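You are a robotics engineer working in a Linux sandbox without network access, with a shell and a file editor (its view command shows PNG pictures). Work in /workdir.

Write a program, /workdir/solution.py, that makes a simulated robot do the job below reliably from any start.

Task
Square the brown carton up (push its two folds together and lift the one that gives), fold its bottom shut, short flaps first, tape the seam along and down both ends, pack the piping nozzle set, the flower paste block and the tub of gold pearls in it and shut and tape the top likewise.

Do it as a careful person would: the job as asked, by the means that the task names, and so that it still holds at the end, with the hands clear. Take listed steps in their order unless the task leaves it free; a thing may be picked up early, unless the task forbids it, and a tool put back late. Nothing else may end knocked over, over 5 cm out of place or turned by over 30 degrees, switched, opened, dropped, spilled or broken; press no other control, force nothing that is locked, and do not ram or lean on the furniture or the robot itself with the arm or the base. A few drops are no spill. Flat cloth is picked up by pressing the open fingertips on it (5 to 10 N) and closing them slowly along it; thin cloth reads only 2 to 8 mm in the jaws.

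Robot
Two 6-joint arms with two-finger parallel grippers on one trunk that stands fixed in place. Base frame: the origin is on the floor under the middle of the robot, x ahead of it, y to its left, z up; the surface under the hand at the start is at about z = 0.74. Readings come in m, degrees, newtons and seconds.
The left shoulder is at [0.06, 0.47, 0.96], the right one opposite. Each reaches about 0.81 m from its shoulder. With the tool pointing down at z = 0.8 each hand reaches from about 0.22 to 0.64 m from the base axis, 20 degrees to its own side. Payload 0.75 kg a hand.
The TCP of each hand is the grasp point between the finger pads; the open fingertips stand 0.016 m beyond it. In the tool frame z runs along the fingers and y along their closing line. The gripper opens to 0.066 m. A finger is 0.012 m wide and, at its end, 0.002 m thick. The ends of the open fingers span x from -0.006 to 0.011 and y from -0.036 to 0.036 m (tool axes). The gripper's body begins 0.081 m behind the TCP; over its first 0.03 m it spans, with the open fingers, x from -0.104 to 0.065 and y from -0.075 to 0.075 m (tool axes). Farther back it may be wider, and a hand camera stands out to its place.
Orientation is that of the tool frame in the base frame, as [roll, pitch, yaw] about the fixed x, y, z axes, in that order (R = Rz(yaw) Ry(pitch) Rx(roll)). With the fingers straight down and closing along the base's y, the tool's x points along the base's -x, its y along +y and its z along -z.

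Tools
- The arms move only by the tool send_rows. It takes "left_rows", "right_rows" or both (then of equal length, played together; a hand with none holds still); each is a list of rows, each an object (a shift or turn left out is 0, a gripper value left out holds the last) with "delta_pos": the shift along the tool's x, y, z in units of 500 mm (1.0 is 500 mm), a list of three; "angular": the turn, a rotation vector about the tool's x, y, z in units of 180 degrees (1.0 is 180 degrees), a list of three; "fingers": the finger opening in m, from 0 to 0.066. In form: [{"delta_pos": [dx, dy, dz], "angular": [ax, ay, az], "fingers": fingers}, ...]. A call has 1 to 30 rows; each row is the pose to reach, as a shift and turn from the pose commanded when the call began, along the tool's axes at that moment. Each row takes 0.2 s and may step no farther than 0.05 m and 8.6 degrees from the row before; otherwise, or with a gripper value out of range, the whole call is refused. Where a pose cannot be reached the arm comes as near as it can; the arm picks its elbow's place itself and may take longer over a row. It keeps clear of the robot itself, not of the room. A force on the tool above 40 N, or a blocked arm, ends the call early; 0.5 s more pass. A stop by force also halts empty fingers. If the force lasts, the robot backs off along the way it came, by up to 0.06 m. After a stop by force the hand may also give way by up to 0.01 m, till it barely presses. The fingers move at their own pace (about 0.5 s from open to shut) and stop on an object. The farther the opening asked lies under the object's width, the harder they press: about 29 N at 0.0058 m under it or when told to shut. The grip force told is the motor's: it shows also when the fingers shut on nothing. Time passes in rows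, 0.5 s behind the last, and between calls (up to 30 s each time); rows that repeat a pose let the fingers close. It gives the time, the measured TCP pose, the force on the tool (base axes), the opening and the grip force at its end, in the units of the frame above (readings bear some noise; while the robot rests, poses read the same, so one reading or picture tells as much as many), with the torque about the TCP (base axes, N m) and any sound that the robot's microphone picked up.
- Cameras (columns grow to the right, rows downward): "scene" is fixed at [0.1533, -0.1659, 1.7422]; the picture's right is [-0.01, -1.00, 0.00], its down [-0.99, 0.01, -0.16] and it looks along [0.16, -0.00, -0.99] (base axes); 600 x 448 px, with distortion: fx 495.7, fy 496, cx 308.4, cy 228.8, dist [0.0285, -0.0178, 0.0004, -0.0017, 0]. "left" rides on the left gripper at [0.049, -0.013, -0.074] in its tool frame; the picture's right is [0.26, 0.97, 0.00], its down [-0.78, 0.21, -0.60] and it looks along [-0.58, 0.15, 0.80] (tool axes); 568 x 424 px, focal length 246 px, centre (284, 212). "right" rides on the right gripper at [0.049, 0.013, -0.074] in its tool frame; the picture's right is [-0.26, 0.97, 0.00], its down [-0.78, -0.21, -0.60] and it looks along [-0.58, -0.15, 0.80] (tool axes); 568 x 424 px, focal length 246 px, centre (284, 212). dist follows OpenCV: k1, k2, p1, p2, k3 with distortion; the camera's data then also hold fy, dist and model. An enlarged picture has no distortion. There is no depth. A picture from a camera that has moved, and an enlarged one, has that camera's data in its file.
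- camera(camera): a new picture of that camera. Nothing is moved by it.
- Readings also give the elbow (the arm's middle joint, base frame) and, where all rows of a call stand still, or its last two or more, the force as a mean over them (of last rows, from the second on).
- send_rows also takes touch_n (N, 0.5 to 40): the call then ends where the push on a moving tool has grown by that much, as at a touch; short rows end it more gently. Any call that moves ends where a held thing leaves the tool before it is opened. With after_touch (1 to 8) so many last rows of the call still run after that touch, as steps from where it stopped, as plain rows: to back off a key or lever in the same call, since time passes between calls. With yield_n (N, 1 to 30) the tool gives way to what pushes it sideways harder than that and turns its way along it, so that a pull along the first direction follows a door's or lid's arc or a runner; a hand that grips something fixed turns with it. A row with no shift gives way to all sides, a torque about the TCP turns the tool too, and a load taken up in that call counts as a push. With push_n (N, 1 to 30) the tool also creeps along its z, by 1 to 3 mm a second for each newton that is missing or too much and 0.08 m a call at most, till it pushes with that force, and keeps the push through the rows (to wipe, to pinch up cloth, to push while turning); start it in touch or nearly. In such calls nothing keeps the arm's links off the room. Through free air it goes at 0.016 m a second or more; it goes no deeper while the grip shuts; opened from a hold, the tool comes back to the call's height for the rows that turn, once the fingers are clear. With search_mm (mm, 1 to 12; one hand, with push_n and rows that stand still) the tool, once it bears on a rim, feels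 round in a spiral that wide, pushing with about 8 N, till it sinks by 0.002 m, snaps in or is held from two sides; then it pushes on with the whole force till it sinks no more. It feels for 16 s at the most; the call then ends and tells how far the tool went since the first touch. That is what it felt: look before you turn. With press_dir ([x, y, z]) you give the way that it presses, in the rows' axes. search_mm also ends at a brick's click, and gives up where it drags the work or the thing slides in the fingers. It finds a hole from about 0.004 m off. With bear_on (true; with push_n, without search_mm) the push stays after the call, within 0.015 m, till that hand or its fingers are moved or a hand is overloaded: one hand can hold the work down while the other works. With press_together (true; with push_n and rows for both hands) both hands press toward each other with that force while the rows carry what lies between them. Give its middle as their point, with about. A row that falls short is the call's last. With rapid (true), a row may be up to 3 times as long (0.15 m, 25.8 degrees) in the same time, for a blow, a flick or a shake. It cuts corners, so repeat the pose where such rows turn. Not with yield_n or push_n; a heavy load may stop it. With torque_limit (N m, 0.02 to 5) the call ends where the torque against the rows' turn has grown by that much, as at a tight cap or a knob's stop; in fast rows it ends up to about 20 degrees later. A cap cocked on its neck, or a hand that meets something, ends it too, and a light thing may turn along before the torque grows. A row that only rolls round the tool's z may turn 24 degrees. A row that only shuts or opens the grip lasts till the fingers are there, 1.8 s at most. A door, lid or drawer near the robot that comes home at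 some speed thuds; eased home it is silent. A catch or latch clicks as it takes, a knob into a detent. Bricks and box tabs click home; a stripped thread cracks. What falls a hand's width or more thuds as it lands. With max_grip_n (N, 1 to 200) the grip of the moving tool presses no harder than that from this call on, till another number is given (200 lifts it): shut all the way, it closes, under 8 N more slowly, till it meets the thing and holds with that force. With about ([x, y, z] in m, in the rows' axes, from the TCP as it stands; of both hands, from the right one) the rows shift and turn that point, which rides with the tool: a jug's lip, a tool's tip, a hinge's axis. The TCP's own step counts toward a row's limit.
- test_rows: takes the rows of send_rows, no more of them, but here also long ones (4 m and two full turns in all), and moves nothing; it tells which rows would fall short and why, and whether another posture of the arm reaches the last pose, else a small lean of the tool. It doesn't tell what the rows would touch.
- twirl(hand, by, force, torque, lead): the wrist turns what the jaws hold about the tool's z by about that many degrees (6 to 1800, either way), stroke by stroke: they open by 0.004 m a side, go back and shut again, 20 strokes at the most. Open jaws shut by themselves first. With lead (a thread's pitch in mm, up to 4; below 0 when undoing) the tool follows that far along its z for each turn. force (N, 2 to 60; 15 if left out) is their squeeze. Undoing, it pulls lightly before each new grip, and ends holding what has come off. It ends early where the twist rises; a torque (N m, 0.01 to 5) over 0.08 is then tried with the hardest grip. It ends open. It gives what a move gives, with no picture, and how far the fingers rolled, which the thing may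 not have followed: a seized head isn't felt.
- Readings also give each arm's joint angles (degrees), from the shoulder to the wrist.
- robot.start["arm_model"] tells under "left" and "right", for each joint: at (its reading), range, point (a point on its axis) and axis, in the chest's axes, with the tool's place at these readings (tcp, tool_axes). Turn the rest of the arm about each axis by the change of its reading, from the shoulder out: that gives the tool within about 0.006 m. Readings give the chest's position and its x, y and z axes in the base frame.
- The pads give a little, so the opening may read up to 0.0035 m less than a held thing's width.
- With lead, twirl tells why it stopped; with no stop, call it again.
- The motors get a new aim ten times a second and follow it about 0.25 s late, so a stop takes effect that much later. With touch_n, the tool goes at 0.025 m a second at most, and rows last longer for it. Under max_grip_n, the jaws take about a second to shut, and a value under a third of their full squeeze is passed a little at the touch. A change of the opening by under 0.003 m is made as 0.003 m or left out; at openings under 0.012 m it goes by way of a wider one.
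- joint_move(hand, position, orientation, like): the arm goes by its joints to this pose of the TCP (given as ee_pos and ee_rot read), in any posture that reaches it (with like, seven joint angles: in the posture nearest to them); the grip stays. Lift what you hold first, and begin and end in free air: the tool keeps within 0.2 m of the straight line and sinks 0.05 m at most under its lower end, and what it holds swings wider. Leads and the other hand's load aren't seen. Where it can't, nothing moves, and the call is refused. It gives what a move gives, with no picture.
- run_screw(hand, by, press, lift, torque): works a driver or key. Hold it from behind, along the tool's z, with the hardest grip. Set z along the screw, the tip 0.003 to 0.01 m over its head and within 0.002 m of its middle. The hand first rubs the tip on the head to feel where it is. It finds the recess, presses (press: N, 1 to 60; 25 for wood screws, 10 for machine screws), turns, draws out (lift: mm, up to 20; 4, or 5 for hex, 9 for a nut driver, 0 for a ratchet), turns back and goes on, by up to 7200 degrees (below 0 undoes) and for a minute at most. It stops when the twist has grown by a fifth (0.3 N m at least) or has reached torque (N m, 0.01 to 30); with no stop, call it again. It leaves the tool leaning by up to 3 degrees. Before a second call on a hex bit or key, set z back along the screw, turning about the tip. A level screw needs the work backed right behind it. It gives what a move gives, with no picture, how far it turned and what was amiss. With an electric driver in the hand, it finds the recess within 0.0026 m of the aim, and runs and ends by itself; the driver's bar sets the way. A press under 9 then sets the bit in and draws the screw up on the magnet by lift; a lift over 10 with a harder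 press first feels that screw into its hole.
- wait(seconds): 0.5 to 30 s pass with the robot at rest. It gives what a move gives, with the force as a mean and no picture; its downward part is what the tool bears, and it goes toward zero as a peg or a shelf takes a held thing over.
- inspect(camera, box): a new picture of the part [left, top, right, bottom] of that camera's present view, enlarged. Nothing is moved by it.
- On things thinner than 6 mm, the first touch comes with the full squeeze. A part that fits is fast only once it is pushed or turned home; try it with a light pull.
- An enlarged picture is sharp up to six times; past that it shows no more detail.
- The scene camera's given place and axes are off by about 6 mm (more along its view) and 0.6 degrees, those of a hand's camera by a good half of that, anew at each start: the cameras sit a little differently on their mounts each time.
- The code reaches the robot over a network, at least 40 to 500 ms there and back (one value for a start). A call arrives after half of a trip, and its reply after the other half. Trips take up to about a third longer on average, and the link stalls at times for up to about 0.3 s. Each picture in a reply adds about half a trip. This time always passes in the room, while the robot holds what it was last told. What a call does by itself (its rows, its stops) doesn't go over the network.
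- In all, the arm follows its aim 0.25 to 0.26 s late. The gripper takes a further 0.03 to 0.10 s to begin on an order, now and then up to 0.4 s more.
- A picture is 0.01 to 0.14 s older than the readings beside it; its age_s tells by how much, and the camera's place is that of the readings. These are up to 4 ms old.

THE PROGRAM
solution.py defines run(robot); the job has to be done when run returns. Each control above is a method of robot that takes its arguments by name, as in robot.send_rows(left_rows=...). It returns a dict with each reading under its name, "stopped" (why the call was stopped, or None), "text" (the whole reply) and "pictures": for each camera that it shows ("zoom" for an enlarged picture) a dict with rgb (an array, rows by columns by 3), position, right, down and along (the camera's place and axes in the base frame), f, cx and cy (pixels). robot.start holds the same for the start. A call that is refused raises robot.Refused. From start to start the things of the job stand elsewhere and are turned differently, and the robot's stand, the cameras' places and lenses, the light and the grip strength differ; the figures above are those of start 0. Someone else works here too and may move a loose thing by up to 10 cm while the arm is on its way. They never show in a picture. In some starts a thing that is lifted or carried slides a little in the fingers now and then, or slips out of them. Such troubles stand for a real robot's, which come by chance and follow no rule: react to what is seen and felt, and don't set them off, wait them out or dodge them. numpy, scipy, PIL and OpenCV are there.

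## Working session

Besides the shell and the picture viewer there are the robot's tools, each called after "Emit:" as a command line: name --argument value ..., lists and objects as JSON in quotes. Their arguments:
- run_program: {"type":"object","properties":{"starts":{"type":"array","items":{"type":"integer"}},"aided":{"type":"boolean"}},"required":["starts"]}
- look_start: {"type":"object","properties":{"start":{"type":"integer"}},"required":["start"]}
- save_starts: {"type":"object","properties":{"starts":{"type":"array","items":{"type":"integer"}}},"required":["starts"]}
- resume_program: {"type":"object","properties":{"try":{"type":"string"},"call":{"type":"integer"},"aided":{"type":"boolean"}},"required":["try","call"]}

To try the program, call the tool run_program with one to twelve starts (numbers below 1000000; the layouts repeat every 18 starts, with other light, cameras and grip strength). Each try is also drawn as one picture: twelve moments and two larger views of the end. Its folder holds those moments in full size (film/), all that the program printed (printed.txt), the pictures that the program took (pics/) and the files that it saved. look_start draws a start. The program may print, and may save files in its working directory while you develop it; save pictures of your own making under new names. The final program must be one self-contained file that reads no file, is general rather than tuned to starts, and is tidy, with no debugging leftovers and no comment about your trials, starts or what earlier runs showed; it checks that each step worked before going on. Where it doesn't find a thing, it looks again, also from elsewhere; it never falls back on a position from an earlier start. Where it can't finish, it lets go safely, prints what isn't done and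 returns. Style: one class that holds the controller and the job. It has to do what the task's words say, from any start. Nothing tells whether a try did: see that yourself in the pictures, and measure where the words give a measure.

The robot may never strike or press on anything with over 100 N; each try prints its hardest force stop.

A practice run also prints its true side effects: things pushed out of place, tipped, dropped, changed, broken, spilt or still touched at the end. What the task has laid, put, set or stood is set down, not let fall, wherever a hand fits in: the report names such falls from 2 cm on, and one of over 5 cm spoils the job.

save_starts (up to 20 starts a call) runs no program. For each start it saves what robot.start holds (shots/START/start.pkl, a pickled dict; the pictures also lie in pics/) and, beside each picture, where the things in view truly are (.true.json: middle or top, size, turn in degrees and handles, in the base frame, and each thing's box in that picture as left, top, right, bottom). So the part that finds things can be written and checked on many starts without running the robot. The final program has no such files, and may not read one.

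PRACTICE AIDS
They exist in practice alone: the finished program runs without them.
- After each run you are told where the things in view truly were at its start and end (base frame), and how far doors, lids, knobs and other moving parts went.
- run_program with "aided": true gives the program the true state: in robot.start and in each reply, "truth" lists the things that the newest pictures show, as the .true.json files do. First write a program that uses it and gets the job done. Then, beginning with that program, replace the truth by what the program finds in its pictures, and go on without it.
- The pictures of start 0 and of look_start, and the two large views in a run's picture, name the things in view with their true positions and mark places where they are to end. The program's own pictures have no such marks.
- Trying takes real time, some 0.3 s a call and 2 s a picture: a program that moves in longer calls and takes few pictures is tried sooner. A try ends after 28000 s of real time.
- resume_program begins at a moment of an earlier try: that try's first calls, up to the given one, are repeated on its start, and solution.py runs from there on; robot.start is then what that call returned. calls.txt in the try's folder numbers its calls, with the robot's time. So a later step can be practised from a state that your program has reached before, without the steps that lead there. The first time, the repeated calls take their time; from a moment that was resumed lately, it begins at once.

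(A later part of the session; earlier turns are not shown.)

```bash
cd /workdir && cat src/b_x_match.py src/e_items.py src/j_job.py
```

```text
# ---------------------------------------------------------------- the look of the things

# In a thing's own axes: its edges (points, each with the direction across it), and its patches
# (paint, weight, and points, each with the direction from which it counts); the first patch has to be there.
Pattern = namedtuple("Pattern", "edges patches")


def line(a, b, count=8):
    """Points along a level edge, each with the direction to its right."""
    points = np.linspace(a, b, 2 * count + 1)[1::2]
    return np.stack([points, np.tile(unit(np.cross(np.subtract(b, a), Z)), (count, 1))], 1)


def ring(centre, radius, count=24):
    across = np.array([heading(a) for a in np.linspace(0, 360, count, endpoint=False)])
    return np.stack([centre + radius * across, across], 1)


def on_top(points):
    return np.stack([points, np.tile(Z, (len(points), 1))], 1)


def spots(xs, ys, z):
    return on_top(np.array(list(product(xs, ys, [z]))))


def behind(rim, gap):
    """Points outside a top's rim; they count where the thing's own side does not show."""
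    return np.stack([rim[:, 0] + gap * rim[:, 1], -rim[:, 1]], 1)


def packet_pattern(name, paint):
    """A packet with a white label under a coloured band."""
    x, y, z = vec(*ITEMS[name][:3]) * (0.5, 0.5, 1)
    corners, along = [(-x, -y, z), (x, -y, z), (x, y, z), (-x, y, z)], np.linspace(-0.036, 0.036, 7)
    rim = np.vstack([line(corners[k - 1], corners[k]) for k in range(4)])
    return Pattern(np.vstack([rim, line((-x, 0.0133, z), (x, 0.0133, z))]), [
        (paint, 1.0, spots(along, (0.017, 0.022), z)), (paint, -1.0, spots(along, (-0.017, -0.005, 0.008), z)),
        (paint, -2.0, behind(rim[::2], 0.005)), ("print", 0.8, spots(along[2:5] * 1.3, (-0.005, 0.006), z)),
        ("white", 0.3, spots(along[[0, 1, 5, 6]], (-0.02, 0.008), z))])


def leaflet_pattern():
    """Brown drawings on a white board that leans back; from the middle of its foot."""
    sides = [line((k, 0, 0), (k, 0.305, 0), 12) for k in (-0.21, 0.21)] + [line((-0.21, k, 0), (0.21, k, 0), 16) for k in (0.004, 0.305)]
    drawings = np.vstack([spots((x - 0.03, x, x + 0.03), (y - 0.01, y + 0.01), 0) for x, y in (
        (-0.145, 0.192), (-0.05, 0.192), (0.155, 0.235), (-0.05, 0.085), (0.052, 0.07), (0.155, 0.055), (0.155, 0.08))])
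    margins, lean = spots(np.linspace(-0.09, 0.19, 10), (0.018, 0.125), 0), spin(X, 90 - LEAFLET_LEAN).T
    return Pattern(np.vstack(sides) @ lean, [("brown", 1.0, drawings @ lean), ("brown", -1.0, margins @ lean), ("white", 0.3, margins @ lean)])


def gun_pattern():
    """From the foot of the roll's axis: the orange roll round its red hub, the roller and the red handle."""
    top, (x, y, z) = 0.055 * Z, HANDLE_TOP + (GUN_LEVEL - TABLE) * Z
    sides = [line((x - 0.06, y + k, z), (x + 0.06, y + k, z), 16) for k in (-0.011, 0.011)]
    roll, handle = on_top(ring(top, 0.046, 16)[:, 0]), np.linspace(x - 0.058, x + 0.058, 10)
    return Pattern(np.vstack([ring(top, 0.054), ring(top, 0.0375), ring(ROLLER + top, 0.012, 12)] + sides), [
        ("red", 0.4, on_top(ring(top, 0.026, 12)[:, 0])), ("gold", 0.3, roll), ("red", -0.3, roll), ("red", 0.6, spots(handle, (y,), z)),
        ("red", -0.6, behind(np.vstack([sides[0], line((x + 0.06, y + 0.011, z), (x - 0.06, y + 0.011, z), 16)])[::2], 0.005))])


LID = ring(0.064 * Z, 0.0235)
PATTERNS = {NOZZLES: packet_pattern(NOZZLES, "blue"), PASTE: packet_pattern(PASTE, "pink"), GUN: gun_pattern(), LEAFLET: leaflet_pattern(),
            TUB: Pattern(LID, [("gold", 0.7, on_top(ring(0.064 * Z, 0.015, 12)[:, 0])), ("gold", -1.5, behind(LID, 0.005)),
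                               ("gold", 1.5, ring(0.056 * Z, 0.0235))])}
SURE = {NOZZLES: 1.5, PASTE: 1.5, TUB: 1.3, GUN: 1.4, LEAFLET: 1.25}   # the likeness from which a thing counts as found

# Where to seek a thing: the hand on its side, bounds of x and y, its bearings, and sights for that hand's camera.
WHERE = {name: ("left", (0.17, -0.12), (0.74, 0.5), range(0, 360, 15),
                [(vec(x, y, TABLE), 0, 25, 160, 0.3) for x, y in ((0.45, 0.3), (0.5, 0.12), (0.32, 0.1), (0.3, 0.32), (0.6, 0.28))])
         for name in ITEMS}
WHERE[GUN] = ("right", (0.25, -0.72), (0.68, -0.2), range(-50, 71, 10),
              [(vec(x, y, TABLE), 0, 25, 160, 0.36) for x, y in ((0.42, -0.48), (0.42, -0.34), (0.45, -0.6))])
WHERE[LEAFLET] = ("right", (0.42, -0.42), (0.82, 0.1), range(-110, -69, 5),
                  [(vec(0.64, y, TABLE + 0.11), 0, 60, 160, 0.42) for y in (-0.15, -0.28, -0.02)])


def paints(view, distance):
    """For each paint, how surely each pixel shows it; and the channels in which edges are sought."""
    def ramp(value, low, high):
        return np.clip((value - low) / (high - low), 0, 1)

    light, warm, green = colours(view)
    lit, stroke = ramp(light, 0.1, 0.3), max(1.0, 0.002 * view.f[0] / distance)
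    thin = cv2.morphologyEx(np.log(light), cv2.MORPH_BLACKHAT, np.ones((2 * int(1.5 * stroke + 0.5) + 1,) * 2, np.uint8))
    maps = {"blue": ramp(-warm, 0.1, 0.35) * lit,
            "pink": ramp(-green, 0.06, 0.2) * ramp(warm, -0.15, -0.05) * ramp(-warm, -0.55, -0.35) * lit,
            "gold": ramp(warm, 0.05, 0.45) * ramp(green - 0.1 * warm, -0.05, 0.08) * lit,
            "red": ramp(warm, 0.15, 0.4) * ramp(-green, 0.1, 0.3),
            "print": ramp(cv2.GaussianBlur(np.minimum(thin, 0.3), (0, 0), stroke), 0.02, 0.07) * ramp(-np.hypot(warm, green), -0.25, -0.1) * lit,
            "brown": ramp(warm, 0.05, 0.17),
            "dark": ramp(-light, -0.6, -0.3),
            "white": ramp(light, 0.6, 1.0) * ramp(-np.hypot(warm, green), -0.25, -0.1),
            "edge": np.dstack([np.log(light + 0.15), warm * lit, 0.7 * green * lit])}
    hidden = cv2.dilate((~view.rgb.any(2)).astype(np.uint8), np.ones((5, 5), np.uint8)) > 0
    for image in maps.values():
        image[hidden] = np.nan
    return {name: image.astype(np.float32) for name, image in maps.items()}


def likeness(view, maps, pattern, places, turns, width=None):
    """How well the pattern agrees with the picture at each of these poses; with edges of this width, if any."""
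    def values(image, points):
        pixels = project(view, places[:, None] + points @ turns.transpose(0, 2, 1))
        return np.concatenate([sample(image, pixels[k:k + 30000]) for k in range(0, len(pixels), 30000)])

    parts, camera = [], np.einsum("kij,ki->kj", turns, view.p - places)
    for paint, weight, patch in pattern.patches:
        counts = camera @ patch[:, 1].T > (patch[:, 0] * patch[:, 1]).sum(1)
        parts.append((counts * np.nan_to_num(weight * values(maps[paint], patch[:, 0]), nan=min(0, 0.2 * weight))).mean(1))
    if width:
        points, across = pattern.edges[:, 0], pattern.edges[:, 1] * width
        step = np.linalg.norm(values(maps["edge"], points + across) - values(maps["edge"], points - across), axis=2)
        parts.append(1.5 * np.nan_to_num(step / (step + 0.2), nan=0.3).mean(1))
    return sum(parts) * np.minimum(1, 0.55 + parts[0] / pattern.patches[0][1])


def climb(score, x, spread, rounds=12):
    """Seeks the best parameters near x; score(parameters, coarseness) rates many at once."""
    dice, cloud = np.random.default_rng(0), np.diag(np.square(spread))
    for coarseness in np.geomspace(1, 0.25, rounds):
        tried = dice.multivariate_normal(x, cloud, 60 * len(x))
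        best = tried[np.argsort(-score(tried, coarseness))[:10 * len(x)]]
        x, cloud = best.mean(0), 0.3 * cloud + 0.7 * (best - x).T @ (best - x) / len(best)
    return x, score(x[None], 0.25)[0]


def find_pattern(view, name, low, high, turns=range(0, 360, 15), floor=TABLE):
    """Where a thing lies between these bounds of x and y: (x, y, bearing), and how like it that looks."""
    maps, pattern = paints(view, view.p[2] - TABLE), PATTERNS[name]
    grain = 0.012 if name == LEAFLET else 0.006

    def score(x, coarseness=None):
        turns = Rotation.from_rotvec(np.radians(x[:, 2:]) * Z).as_matrix()
        return likeness(view, maps, pattern, np.c_[x[:, :2], np.full(len(x), floor)], turns, coarseness and 0.7 * grain * coarseness)

    grid = np.array(list(product(np.arange(low[0], high[0], grain), np.arange(low[1], high[1], grain), [0] if name == TUB else turns)))
    rough, found = score(grid), []
    for _ in range(4):
        x = grid[rough.argmax()]
        found.append(climb(score, x, vec(0.7 * grain, 0.7 * grain, 5)))
        rough[(np.abs(grid - x) < (2.5 * grain, 2.5 * grain, 25)).all(1)] = -9
    return max(found, key=lambda f: f[1])


def held_pattern():
    """What the hand's camera sees of the gun in the jaws: the near side of the roll, and the handle."""
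    top, (x, y, z) = 0.026 * Z, HANDLE_TOP
    rim, hub, foot = (ring(*r, 72) for r in ((top, 0.054), (top, 0.0375), (top - 0.05 * Z, 0.054)))
    left, right = line((x + 0.06, y + 0.0102, z - 0.001), (x, y + 0.0102, z - 0.001), 16), line((x, y - 0.011, z - 0.004), (x + 0.06, y - 0.011, z - 0.004), 16)
    end = line((x + 0.0645, y - 0.007, z - 0.0015), (x + 0.0645, y + 0.007, z - 0.0015), 6)
    face, core = on_top(ring(top, 0.046, 72)[31:48, 0]), on_top(ring(top, 0.033, 72)[34:45, 0])
    return Pattern(np.vstack([rim[30:48], hub[32:46], foot[30:40], left, right, end]), [
        ("red", 0.5, spots(np.linspace(x, x + 0.061, 10), (y - 0.007, y + 0.007), z)), ("red", 0.3, core), ("red", -0.3, face), ("gold", 0.3, face),
        ("red", 0.3, spots((x + 0.062,), (y - 0.005, y, y + 0.005), z)), ("red", -0.4, spots((x + 0.069, x + 0.073), (y - 0.005, y, y + 0.005), z))])


def upright_pattern():
    """The gun nose down, seen edge-on from its front: handle, roll, the run of tape, roller and side plate."""
    def strip(points, zs, way):
        return np.array([(point + z * Z, way) for point in points for z in zs])

    front, roll = heading(235), [0.054 * heading(a) for a in range(240, 316, 10)]
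    run, roller = np.linspace((0.075, -0.035, 0), ROLLER, 6), [ROLLER + 0.012 * heading(a) for a in (265, 285)]
    handle, across = np.linspace((-0.18, -0.0385, 0), (-0.125, -0.0385, 0), 6), (-0.016, -0.005, 0.007, 0.018)
    ends = [strip([centre + radius * heading(325)], across, heading(325)) for centre, radius in ((ZERO, 0.054), (ROLLER, 0.012))]
    return Pattern(np.vstack([strip([*roll, *run, *roller], (-0.024, 0.026), Z), strip(run, (-0.03,), Z), strip(handle, (-0.016, 0.018), Z), *ends]), [
        ("gold", 0.6, strip(roll[2:], across, front)), ("gold", 0.3, strip(roller, across, front)), ("gold", -0.3, strip(roll[2:], (0.032,), front)),
        ("red", 0.5, strip(handle, (-0.011, 0.013), front)), ("red", -0.4, strip(handle, (-0.021, 0.024), front)),
        ("dark", 0.4, strip(run, (-0.027,), front)), ("dark", -0.3, strip(run[1:], (-0.019, 0.02), front))])


def fit_held(view, pattern, place, R, spread):
    """The pose of the gun in the jaws and how like it that looks; spread: how far it may be turned and shifted."""
    maps = paints(view, np.linalg.norm(place - view.p))

    def poses(x):
        turns = R @ Rotation.from_rotvec(x[:, :3]).as_matrix()
        return place + (GUN_GRIP + x[:, 3:]) @ R.T - turns @ GUN_GRIP, turns

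    def score(x, coarseness):
        return likeness(view, maps, pattern, *poses(x), 0.004 * coarseness ** 1.3) - 0.01 * np.square(x / spread).sum(1)

    seeds = np.random.default_rng(0).normal(0, 1.2 * spread, (3000, 6))
    x, quality = max((climb(score, seed, 0.5 * spread, 16) for seed in seeds[np.argsort(-score(seeds, 1))[:4]]), key=lambda found: found[1])
    return *(a[0] for a in poses(x[None])), quality

    # ------------------------------------------------------------ the three things

    def check_item(self, name):
        self.check_grip("left", ITEMS[name][1] - 0.007, ITEMS[name][1] + 0.005, f"the {name}")

    def pick(self, name, grasp):
        """Takes a thing up, a little way; grasp(place) is the hand's goal on it. Returns that goal."""
        def above(place):
            hold = grasp(place)
            return shifted(hold, 0.03 * Z - 0.05 * hold.R[:, 2])

        hold = grasp(self.hover("left", name, above))
        self.go(left=[shifted(hold, 0.03 * Z), hold], step=0.012)
        self.grip("left", 0.0)
        self.check_item(name)
        self.load["left"], hold = (ITEMS[name][3], ZERO), hold._replace(fingers=None)
        self.way_down = [{"left": shifted(hold, up * Z)} for up in (0.2, 0.02, 0)]
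        self.go(left=shifted(hold, 0.02 * Z), step=0.007, rest=2)
        self.check_item(name)
        return hold

    def release(self, name):
        self.check_item(name)
        self.load["left"], self.way_down = (0.0, ZERO), None
        self.grip("left", OPEN)

    def park(self, name):
        """Sets a thing aside on a free place, its length along y."""
        def grasp_at(point, along, lean, tilt=0):
            return Goal(point, axes(-Z, along) @ spin(Y, lean) @ spin(X, tilt), OPEN)

        def grasps(place):
            ways = [heading(place[2] + a) for a in range(0, 360, 30 if name == TUB else 180)]
            options = []
            for along, lean, tilt, raised in product(ways, (0, 12, -12, 25, -25, 35, -35, 43, -43), (0, 7, -7, 12, -12), (0, 0.005)):
                hold = grasp_at(vec(*place[:2], height + raised), along, lean, tilt)
                if workable("left", hold, 0.008):
                    for way in (Y, -Y):
                        down = grasp_at(vec(*free, height + raised), way, lean)._replace(fingers=None)
                        roll = inverse("left", *hold[:2])[5], inverse("left", *down[:2])[5]
                        if workable("left", down):
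                            options.append((abs(lean) / 12 + abs(tilt) / 4 + raised / 0.004 + abs(roll[0] - roll[1]) / 2 + abs(roll[0]) / 4, hold, down))
            if not options:
                raise Setback(f"the {name} is out of reach")
            return min(options, key=lambda o: o[0])[1:]

        height, others = TABLE + ITEMS[name][2] - 0.002, [self.places[other][:2] for other in ITEMS if other != name]
        free = max(self.parking, key=lambda spot: min(0.085, *(np.linalg.norm(spot - other) for other in others)))
        hold = self.pick(name, lambda place: grasps(place)[0])
        down = grasps(self.places[name])[1]
        self.go(left=shifted(hold, 0.08 * Z), step=0.02)
        self.go(left=shifted(down, 0.08 * Z), by_joints=True, step=0.025)
        self.go(left=shifted(down, 0.02 * Z), step=0.02)
        self.go(left=shifted(down, -0.002 * Z), step=0.008)
        self.release(name)
        self.places[name] = np.r_[free, 90]
        self.go(left=shifted(down, 0.1 * Z))

    def pack(self, name, side):
        """Sets a thing down in the carton: in the middle (side 0), or towards one end, tilted to keep the gripper off that wall."""
        _, width, height, _ = ITEMS[name]
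        grasp = Goal(vec(-0.012 * abs(side), 0, height - 0.002), axes(-Z, X) @ spin(Y, -22))

        def hand(foot, R, fingers=None):
            return Goal(foot + R @ grasp.p, R @ grasp.R, fingers)

        def on_table(place):
            return hand(vec(*place[:2], TABLE), spin(Z, 90 if name == TUB else place[2] % 180), OPEN)

        def handy(place):
            return workable("left", on_table(place)) and (name == TUB or abs(place[2] % 180 - 90) < 40)

        def checked(place):
            self.expect(handy(place), f"the {name} lies awkwardly")
            return on_table(place)

        def inside(up, share):
            R, edge = spin(box.v, 24 * side * share) @ axes(Z, box.v), side * width / 2
            pivot = box.at(0.062 * side * share - edge, -0.018 if side else -0.03, up - LONG_HINGE + CARD)
            return hand(pivot + R @ (edge * Y), R)

        if not handy(self.places[name]):
            self.park(name)
        box = self.view_carton("left")
        hold = self.pick(name, checked)
        self.go(left=shifted(hold, 0.2 * Z), step=0.02)
        self.confirm_carton()
        self.check_item(name)
        way_in = [shifted(inside(0.2, 0), 0.01 * box.v), inside(0.12, 0), inside(0.07, 0.1), inside(0.035, 0.65), inside(0.012, 1)]
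        self.go(left=way_in[0], step=0.025, rest=1)
        self.settle("left")
        self.go(left=way_in[1:], step=0.012, turn=4, rest=1)
        self.go(left=inside(-0.001, 1), step=0.005)
        self.release(name)
        self.go(left=way_in[::-1], step=0.018)

    # ------------------------------------------------------------ the job

    def depth(self):
        """How far ahead the table is free: the x of the leaflet's foot, behind the carton's right end."""
        x, y, turn = self.places[LEAFLET]
        return x + (-0.2 - y) / tand(turn)

    def spot(self, purpose):
        """Where the carton is to stand, so that the hands and the gun have room between the base and the leaflet."""
        room = np.clip((self.depth() - 0.483) / 0.11, 0, 1)
        x, y, turn, height = {"bottom": (0.325 + 0.012 * room, -0.078 + 0.02 * room, 134 + 4 * room, ON_FLAPS),
                              "turning": (0.34, -0.01, 175, ON_FLAPS),
                              "packing": (0.335, 0.05, 140, ON_BOTTOM),
                              "top": (0.32 + 0.03 * room, -0.11 + 0.035 * room, 125 + 9 * room, ON_BOTTOM)}[purpose]
        return Carton(vec(max(x, self.depth() - 0.33), y, height), heading(turn), (90 if purpose == "turning" else 0,) * 4)

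    def prepare(self):
        """Finds everything, and clears the middle of the table."""
        self.wake()
        self.tube = np.r_[self.attempt(self.calibrate), 2]
        for name in (LEAFLET, GUN, *ITEMS):
            self.attempt(self.seek, name, tries=2)
        self.rest(*HANDS)
        x = max(0.335, self.depth() - 0.315)
        self.parking = [vec(x + dx, y) for dx, y in ((0.18, 0.345), (0.09, 0.345), (0.17, 0.25), (0.0, 0.345), (0.08, 0.25), (0.26, 0.3))]
        for name in (PASTE, NOZZLES, TUB):
            self.attempt(self.park, name, tries=4, hands=["left"])
        self.rest("left")
        self.attempt(self.ready_gun, hands=["right"])

    def seal_bottom(self):
        self.attempt(self.start_fold)
        self.seal()

    def fill(self):
        self.attempt(self.carry_open, self.spot("packing"), (BEND_BACK, BEND_FRONT), (-15, -30, -38, -38, -30))
        self.view_carton(*HANDS)
        for name, side in ((NOZZLES, 1), (PASTE, -1), (TUB, 0)):
            self.attempt(self.pack, name, side, tries=4, hands=["left"])

    def seal_top(self):
        self.attempt(self.carry_open, self.spot("top"), (HOLD_BACK, HOLD_FRONT), (-15, 0, 8, 0))
        self.seal()

    def steps(self):
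        return [("clear the table", self.prepare),
                ("square the carton up", lambda: self.attempt(self.square_up, tries=5)),
                ("shut and tape its bottom", self.seal_bottom),
                ("turn it over", lambda: self.attempt(self.turn_over)),
                ("pack the three things", self.fill),
                ("shut and tape its top", self.seal_top),
                ("put the tape gun back", lambda: self.attempt(self.return_gun, hands=["right"]))]
```

```bash
cd /workdir && cat src/f_square.py src/h_tape.py
```

```text
    # ------------------------------------------------------------ squaring up

    def press_on_flat(self, hand, flat, spot, up=0.0, force=0.0):
        """Shut fingertips on a spot of the flat carton, leaning no more than the arm's reach asks."""
        u = heading(flat[2])
        point = vec(*flat[:2], TABLE + 0.008 + up) + spot[0] * u + spot[1] * np.cross(u, Z)
        way = outward(hand, point)
        tilt = np.degrees(np.arcsin(np.clip((np.linalg.norm(level(point - shoulder(hand))) - 0.5) / 0.22, 0, 0.67)))
        return tip_goal(point, leaning(-way, tilt, SIDE[hand] * np.cross(way, Z)), 0.0, -force * Z)

    def slide_flat(self, flat, target):
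        """Draws the flat carton to the target under the fingertips; with one hand if the other cannot reach it."""
        spots = {}
        for h, along in (("left", 0.07), ("right", -0.18)):
            for across in (0, 0.045, -0.045, 0.09, -0.09):
                if h not in spots and all(workable(h, self.press_on_flat(h, x, (along, across)), reach=0.565) for x in (flat, target)):
                    spots[h] = along, across
        if len(spots) < 2:
            spots, target = {"right": (-0.075, 0.0)}, np.r_[flat[:2] + 0.08 * unit(target[:2] - flat[:2]), flat[2]]

        def presses(x, up, force):
            return {h: self.press_on_flat(h, x, spot, up, force) for h, spot in spots.items()}

        start, end = (x[:2] - 0.075 * heading(x[2])[:2] for x in (flat, target))
        way = []
        for k in np.linspace(0, 1, 7)[1:]:
            turn = flat[2] + (target[2] - flat[2]) * k * k
            way.append(presses(np.r_[start + (end - start) * min(1, 1.5 * k) + 0.075 * heading(turn)[:2], turn], 0, 6))
        self.go(**presses(flat, 0.1, 0), by_joints=True)
        self.confirm(flat_shape, flat[:3])
        self.go(**presses(flat, 0.015, 0))
        self.go(**presses(flat, 0, 6), step=0.008)
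        self.go_through(way, step=0.012, turn=4)
        self.go_through([presses(target, 0.005, 0), presses(target, 0.1, 0)])

    def square(self, lying):
        """Pushes the two folds together, lifts the right one, and bends the tube on so that it springs back square."""
        u, shear = heading(lying[2]), lying[3]
        v, left_fold = np.cross(u, Z), vec(*lying[:2], TABLE) + HALF_LENGTH * u

        def stop(push, gap=0.004, up=0.0, down=6.0):
            return tip_goal(left_fold + gap * u + up * Z, leaning(u, 42, -v), 0.0, -push * u - down * Z, TIP + 0.002 * Y)

        def lifter(angle, force=ZERO, gap=0.0, up=0.0):
            fold = left_fold + 2 * HALF_WIDTH * (sind(angle) * Z - cosd(angle) * u) - 2 * HALF_LENGTH * u
            below = np.interp(angle, (15, 70), (-0.002, 0.007))
            return tip_goal(fold - (CARD * sind(angle) + gap) * u + (up - below) * Z, leaning(-u, 13, -v), OPEN, force, TIP - OPEN / 2 * Y)

        def pushing(angle, push, down=3.0):
            diagonal = unit((HALF_LENGTH + HALF_WIDTH * cosd(angle)) * u - HALF_WIDTH * sind(angle) * Z)
            return {"left": stop(push, down=down), "right": lifter(angle, push * diagonal, up=floor)}

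        self.go(stop(0, 0.008, 0.1, 0), lifter(shear, gap=0.012, up=0.1), by_joints=True)
        self.go(stop(0, 0.008, 0.05, 0), lifter(shear, gap=0.012, up=0.04))
        self.confirm(lambda x: lying_shape(np.r_[x, shear]), lying[:3])
        self.go(stop(0, 0.008, 0.012, 0), lifter(shear, gap=0.012, up=0.005), step=0.02)
        floor = 0.0
        if shear < 8:
            self.go(stop(0, 0.008), lifter(0, -4 * Z, 0.012, -0.002), step=0.006, rest=1)
            floor = self.tip("right")[2] - TABLE
        else:
            self.go(stop(0, 0.008), step=0.006)
        left_fold = left_fold + ((self.tip("left") - left_fold) @ u - 0.004) * u
        self.go(right=lifter(shear, gap=0.012, up=floor), step=0.004)
        self.settle("right", within=0.0015)
        self.go(right=lifter(shear, gap=-0.006, up=floor), step=0.004)
        if shear < 8:
            self.go(**pushing(shear, 6, 6), step=0.005, firm=True)
            span = np.linalg.norm(self.tip("left") - self.tip("right"))
            for push in (14, 20, 24):
                self.go_through([pushing(10, 8, 5), pushing(10, push, 5), pushing(14, push), pushing(20, 9), pushing(35, 7)],
                                step=0.008, firm=True)
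                self.show(push, span)
                if span - np.linalg.norm(self.tip("left") - self.tip("right")) > 0.009:
                    break
            else:
                self.go(**pushing(shear, 5), step=0.01)
                self.go(stop(0, 0.02, 0.005, 0), lifter(shear, gap=0.015))
                raise Setback("the fold did not give")
        self.go_through([pushing(angle, 4) for angle in np.linspace(max(45, shear + 8), 102, 7)], step=0.014, firm=True)
        self.go(right=lifter(104, u - 4 * Z), left=stop(0, down=0), step=0.01)
        self.go(left=[stop(0, 0.03, 0.03, 0), stop(0, 0.12, 0.16, 0)], step=0.02)
        self.go(right=[lifter(angle, 0.5 * u - 4 * Z) for angle in (112, 120, 128)] + [lifter(136, -6 * Z)], step=0.012)
        self.call("wait", seconds=12)
        self.go(right=[lifter(angle, gap=up / 2, up=up) for angle, up in ((125, 0.004), (110, 0.008), (95, 0.015), (85, 0.04), (85, 0.08))], step=0.015)

    def stand_up(self, lying, box):
        """Pinches the roof's near flap, lets the tube hang from it, and stands it on its far end."""
        u, shear = heading(lying[2]), lying[3]
        v = np.cross(u, Z)
        hinge = vec(*lying[:2], TABLE + 1.5 * CARD) + 2 * HALF_WIDTH * (sind(shear) * Z - cosd(shear) * u) - LONG_HINGE * v + 0.02 * u

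        def hand(point, u, slope, fingers=None):
            return Goal(point, axes((np.cross(u, Z) * sind(slope) - Z * cosd(slope)) * cosd(22) - u * sind(22), u), fingers)

        self.go(left=hand(hinge - 0.11 * v + 0.05 * Z, u, 50, OPEN), by_joints=True)
        self.confirm(lambda x: lying_shape(np.r_[x, shear]), lying[:3])
        self.go(left=[hand(hinge - 0.1 * v + 0.012 * Z, u, 50), hand(hinge - 0.05 * v + 0.004 * Z, u, 50)], step=0.015)
        self.go(left=hand(hinge + 0.055 * (Z * cosd(55) - v * sind(55)), u, 55, 0.0), step=0.008, rest=3)
        self.check_pinch("left")
        down = box.on_flap(BACK, 0, 0.055, 0.02)
        self.go(left=[hand(vec(max(0.31, hinge[0]), hinge[1], 1.0), u, 38), hand(vec(max(0.345, hinge[0] + 0.03), hinge[1], 1.05), u, 20),
                      hand(down + 0.06 * Z, box.u, -8)], step=0.018, turn=5)
        self.go(left=[hand(down + 0.02 * Z, box.u, -8), hand(down - 0.002 * Z, box.u, -4)], step=0.01)
        self.check_pinch("left")
        self.let_go("left")

    def square_up(self):
        """Brings the flat carton within easy reach, opens it, and stands it with its bottom end up."""
        self.rest(*HANDS)
        target = vec(max(0.325, self.depth() - 0.273), max(-0.04, self.places[GUN][1] + 0.37), 90)
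        if self.box is not None:
            box, share = fit_carton(self.look("scene", self.box.centre, 0.22), self.box)
            if share > 0.75:
                self.box = box
                return
        self.tube = self.find_tube(self.tube)
        for _ in range(3):
            if self.tube[3] > 8 or (np.abs(self.tube[:3] - target) < (0.025, 0.025, 8)).all():
                break
            self.slide_flat(self.tube[:3], target)
            self.rest(*HANDS)
            self.tube = np.r_[self.find_flat()[0], 2]
        if self.tube[3] < 78:
            self.square(self.tube)
            self.rest(*HANDS)
            self.tube = self.find_tube(self.tube)
            self.expect(self.tube[3] > 72, "the carton does not stay open")
        self.mark("tube")
        self.box = self.spot("bottom")
        self.stand_up(self.tube, self.box)
        self.view_carton("left")

    # ------------------------------------------------------------ the tape

    def take_handle(self, slant):
        """Grips the handle of the gun. Returns the hand's goal on it."""
        gun = self.hover("right", GUN, lambda place: shifted(gun_grasp(place, slant), 0.1 * Z)._replace(fingers=OPEN))
        hold = gun_grasp(gun, slant)
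        self.go(right=[shifted(hold, 0.045 * Z)._replace(fingers=0.05), hold], step=0.015)
        self.grip("right", 0.0)
        self.check_handle()
        if self.home is None:
            self.home = gun
        return hold

    def check_handle(self):
        self.check_grip("right", 0.017, 0.029, "the tape gun's handle")

    def leave_handle(self, place):
        self.load["right"], self.way_down, self.places[GUN] = (0.0, ZERO), None, place
        self.grip("right", OPEN)
        self.go(right=Goal(self.want["right"].p + 0.1 * Z, self.want["right"].R))

    def drag_gun(self, to):
        """Slides the gun over the table by its handle."""
        self.take_handle(None)
        gun = self.places[GUN]
        self.go(right=[gun_grasp(gun + k * (to - gun), None) for k in (0.25, 0.5, 0.75, 1)], step=0.012, turn=4, rest=1)
        self.check_handle()
        self.leave_handle(to)

    def ready_gun(self):
        """Sees to it that the gun lies clear of the carton's place and where the hand can lift it."""
        gun = self.places[GUN]
        to = vec(np.clip(gun[0], 0.455, 0.55), np.clip(gun[1], -0.58, -0.42), 0)
        while True:
            to[2] = bearing(outward("right", vec(*to[:2], 0))) + 22
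            if leaflet_gap(self.places[LEAFLET], vec(*to[:2], GUN_LEVEL) + GUN_BODY @ spin(Z, to[2]).T) > 0.015:
                break
            to[1] -= 0.01
        if np.linalg.norm((to - gun)[:2]) > 0.015 or not -7 < gun[2] - to[2] < 20:
            self.drag_gun(to)

    def return_gun(self):
        """Leaves the gun where it was first taken."""
        for _ in range(3):
            off = self.hover("right", GUN, lambda place: shifted(gun_grasp(place, None), 0.1 * Z)._replace(fingers=OPEN)) - self.home
            if np.linalg.norm(off[:2]) < 0.015 and abs(off[2]) < 8:
                return
            self.drag_gun(self.home)
        raise Setback("the tape gun does not get back to its place")

    def take_gun(self):
        """Lifts the gun. Returns its place and axes in the tool's."""
        self.ready_gun()
        hold, gun = self.take_handle(35), self.places[GUN]
        held = hold.R.T @ (vec(*gun[:2], GUN_LEVEL) - hold.p), hold.R.T @ spin(Z, gun[2])
        self.load["right"] = GUN_LOAD
        self.way_down = [{"right": shifted(hold, by)} for by in (0.24 * Z - 0.04 * X, 0.03 * Z, -0.004 * Z)]
        self.go(right=shifted(hold, 0.025 * Z), step=0.008, rest=2)
        self.check_handle()
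        self.go(**self.way_down[0], step=0.02)
        self.check_handle()
        return held

    def gauge_gun(self, held, upright=False):
        """How the gun sits in the jaws now: by the hand's camera or, while it is upright, by the scene's."""
        p, R = self.pose("right")
        place, turn = p + R @ held[0], R @ held[1]
        if upright:
            found = fit_held(self.look("scene", place, 0.14), upright_pattern(), place, turn, vec(0.03, 0.08, 0.01, 0.003, 0.003, 0.008))
        else:
            found = fit_held(self.look("right"), held_pattern(), place, turn, vec(0.03, 0.09, 0.05, 0.007, 0.002, 0.006))
        self.note_gun(held, (R.T @ (found[0] - p), R.T @ found[1]), found[2])
        return (R.T @ (found[0] - p), R.T @ found[1]) if found[2] > 1.5 else held

    def put_gun(self, held):
        def over(held, up):
            R = spin(Z, gun[2]) @ held[1].T
            return Goal(vec(*gun[:2], GUN_LEVEL + up) - R @ held[0], R)

        gun = self.places[GUN]
        self.go(right=shifted(over(held, 0.22), -0.04 * X), by_joints=True)
        self.go(right=over(held, 0.07), step=0.02)
        down = over(self.gauge_gun(held), 0)
        self.go(right=[shifted(down, 0.02 * Z), down, down._replace(force=-GUN_LOAD[0] * Z, at=GUN_LOAD[1])], step=0.009, rest=1)
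        self.want["right"] = down
        self.leave_handle(gun)

    def hold_down(self, box, beside):
        """The left hand's press on the shut flaps: astride the seam, or beside it on the back flap."""
        if beside:
            return tip_goal(box.at(0.05, 0.056, 0.0545), axes(-Z - box.v * tand(38) - box.u * tand(20), box.u), 0.0, -14 * Z)
        return tip_goal(box.at(0.05, 0, 0.0545), axes(-Z - box.u * tand(30), box.u), OPEN, -14 * Z)

    def run_tape(self, box, held):
        """Rolls tape up the right wall, along the seam and down the left wall, and cuts it there.
        Returns how the gun sits in the jaws."""
        def seat():
            """The roller's place and the gun's axes in the tool's; a push on a wall twists the handle and spreads the jaws."""
            R = held[1] @ spin(Z, sense * np.clip(4500 * (self.opening("right") - shut), 0, 10))
            return held[0] + held[1] @ GUN_GRIP + R @ (ROLLER - GUN_GRIP), R

        def roller(along, up, tilt, push=0.0, press=0.0):
            nose, back = box.u * sind(tilt) - Z * cosd(tilt), -box.u * cosd(tilt) - Z * sind(tilt)
            R = np.column_stack([nose, back, np.cross(nose, back)]) @ seat()[1].T
            return tip_goal(box.at(along, 0, up), R, None, push * box.u - press * Z, seat()[0])

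        def roll(*where, step=0.007, turn=5):
            """Returns where the roller has got to, along the seam and above the carton's middle."""
            self.go(right=roller(*where), step=step, turn=turn)
            p, R = self.pose("right")
            self.gunshow(where, box, seat())
            return (p + R @ seat()[0] - box.centre) @ np.column_stack([box.u, Z])

        def touch(start, way, tilt):
            """Feels along a way for the carton."""
            lags = []
            for aim in start + np.outer(np.arange(0.004, 0.06, 0.004), way):
                place = roll(*aim, tilt)
                lags.append((aim - place) @ way)
                if lags[-1] > min(lags) + 0.0045:
                    return place
            raise Setback("the roller does not meet the carton")

        wall, top = HALF_LENGTH + CARD + 0.012, LONG_HINGE + CARD + 0.012
        sense, shut = 0, self.opening("right")
        self.go(right=roller(-0.14, 0.085, 24), by_joints=True, turn=6, rest=1)
        self.check_handle()
        held = self.gauge_gun(self.gauge_gun(held), upright=True)
        shut = self.opening("right")
        self.go(right=[roller(-wall - 0.02, 0.04, 28), roller(-wall - 0.02, 0.004, 30)], step=0.015)
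        first, up = touch(vec(-wall - 0.02, 0.004), (1, 0), 30)
        self.heard, sense = "", 1
        for push in (3, 4.5, 5.5):
            along, up = roll(first, 0.004, 30, push)
        for aim in np.arange(0.018, top + 0.02, 0.011):
            along, up = roll(first, aim, 30, 5.5)
            if up > top - 0.026:
                break
        climbing = along
        for aim in np.arange(up + 0.008, top + 0.04, 0.005):
            along, up = roll(first, aim, 30, 3.5)
            if along > climbing + 0.009:
                break
        self.expect(along > climbing + 0.009, "the roller does not get over the edge")
        along, sense = np.clip(along, climbing + 0.03, climbing + 0.04), 0
        up = roll(along, up, 28)[1]
        top = touch(vec(along, up), (0, -1), 28)[1]
        along, top = roll(along + 0.002, top, 27, 1.5, 5)
        self.expect(top > LONG_HINGE - 0.004, "the roller slid off the edge")
        along, top = roll(along + 0.004, top, 24, 2, 8)
        along, top = roll(-0.04, top, 10, 2, 8)
        roll(-0.04, top, 10, 0, 8)
        beside = self.hold_down(box, True)
        self.go(left=[Goal(self.want["left"].p + 0.02 * Z, self.want["left"].R), shifted(beside._replace(force=ZERO), 0.025 * Z)], step=0.02)
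        self.go(left=beside, step=0.01)
        for along, tilt in ((-0.005, 2), (0.03, -7), (0.06, -14), (0.085, -22)):
            top = roll(along, top, tilt, 1.5, 8, step=0.009)[1]
        for along, tilt in ((0.092, -38), (0.099, -55)):
            top = roll(along, top, tilt, 0.5, 6)[1]
        for aim in np.arange(0.106, 0.165, 0.006):
            along, up = roll(aim, top - np.clip(aim - 0.112, 0, 0.016), -55, 0, 5.5)
            if up < top - 0.013:
                break
        self.expect(up < top - 0.013, "the roller does not get over the far edge")
        along = roll(along, top - 0.024, -55)[0]
        last, sense = touch(vec(along + 0.004, top - 0.024), (-1, 0), -55)[0], -1
        for push in (-3, -4.5, -5.5):
            roll(last, top - 0.026, -55, push)
        for down in (0.038, 0.05, 0.064):
            up = roll(last, top - down, -55, -5.5)[1]
        down, self.heard = up < top - 0.045, ""
        for tilt in (-45, -38, -31, -24):
            roll(last, top - 0.064, tilt, -4.5, turn=3)
            if "snap" in self.heard:
                break
        cut, sense = "snap" in self.heard, 0
        self.go(right=[roller(0.145, 0.01, -30), roller(0.15, 0.1, -25), roller(0.05, 0.15, -15), roller(-0.1, 0.15, 5)], step=0.022)
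        self.expect(down and cut, "the tape was not laid down the far end and cut")
        return held

    def check_tape(self):
        """Looks at each end of the carton with a hand's camera."""
        box = self.box
        for hand, aside, roll in (("left", 0.0, 25), ("right", -0.06, 230)):
            m = SIDE[hand]
            camera, target = box.at(0.245 * m, aside, 0.17), box.at(0.09 * m, 0, 0.045)
            R = axes(target - camera, axes(target - camera, -Z) @ heading(roll)) @ spin(Y, 8)
            self.go(**{hand: Goal(camera - R @ vec(0.049, 0, -0.074), R, OPEN)}, by_joints=True, rest=1)
            view = self.look(hand)
            seam = np.array([box.at(m * along, 0, LONG_HINGE + CARD) for along in np.arange(0, 0.1, 0.012)])
            end = np.array([box.at(m * (HALF_LENGTH + CARD), 0, up) for up in np.arange(0.042, -0.02, -0.008)])
            self.note_tape(hand, tape_contrast(view, seam, box.v), tape_contrast(view, end, box.v))
        self.view_carton(*HANDS)

    def tape_seam(self):
        self.put_gun(self.run_tape(self.box, self.take_gun()))

    def seal(self):
        """Shuts the carton's upper end and tapes it."""
        self.attempt(self.shut)
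        self.mark("shut")
        self.attempt(self.tape_seam, hands=["right"])
        p, R = self.pose("left")
        self.go(left=[Goal(p + 0.03 * Z, R), Goal(p + 0.08 * Z + 0.03 * self.box.v, R)])
        self.view_carton(*HANDS)
        self.check_tape()
```

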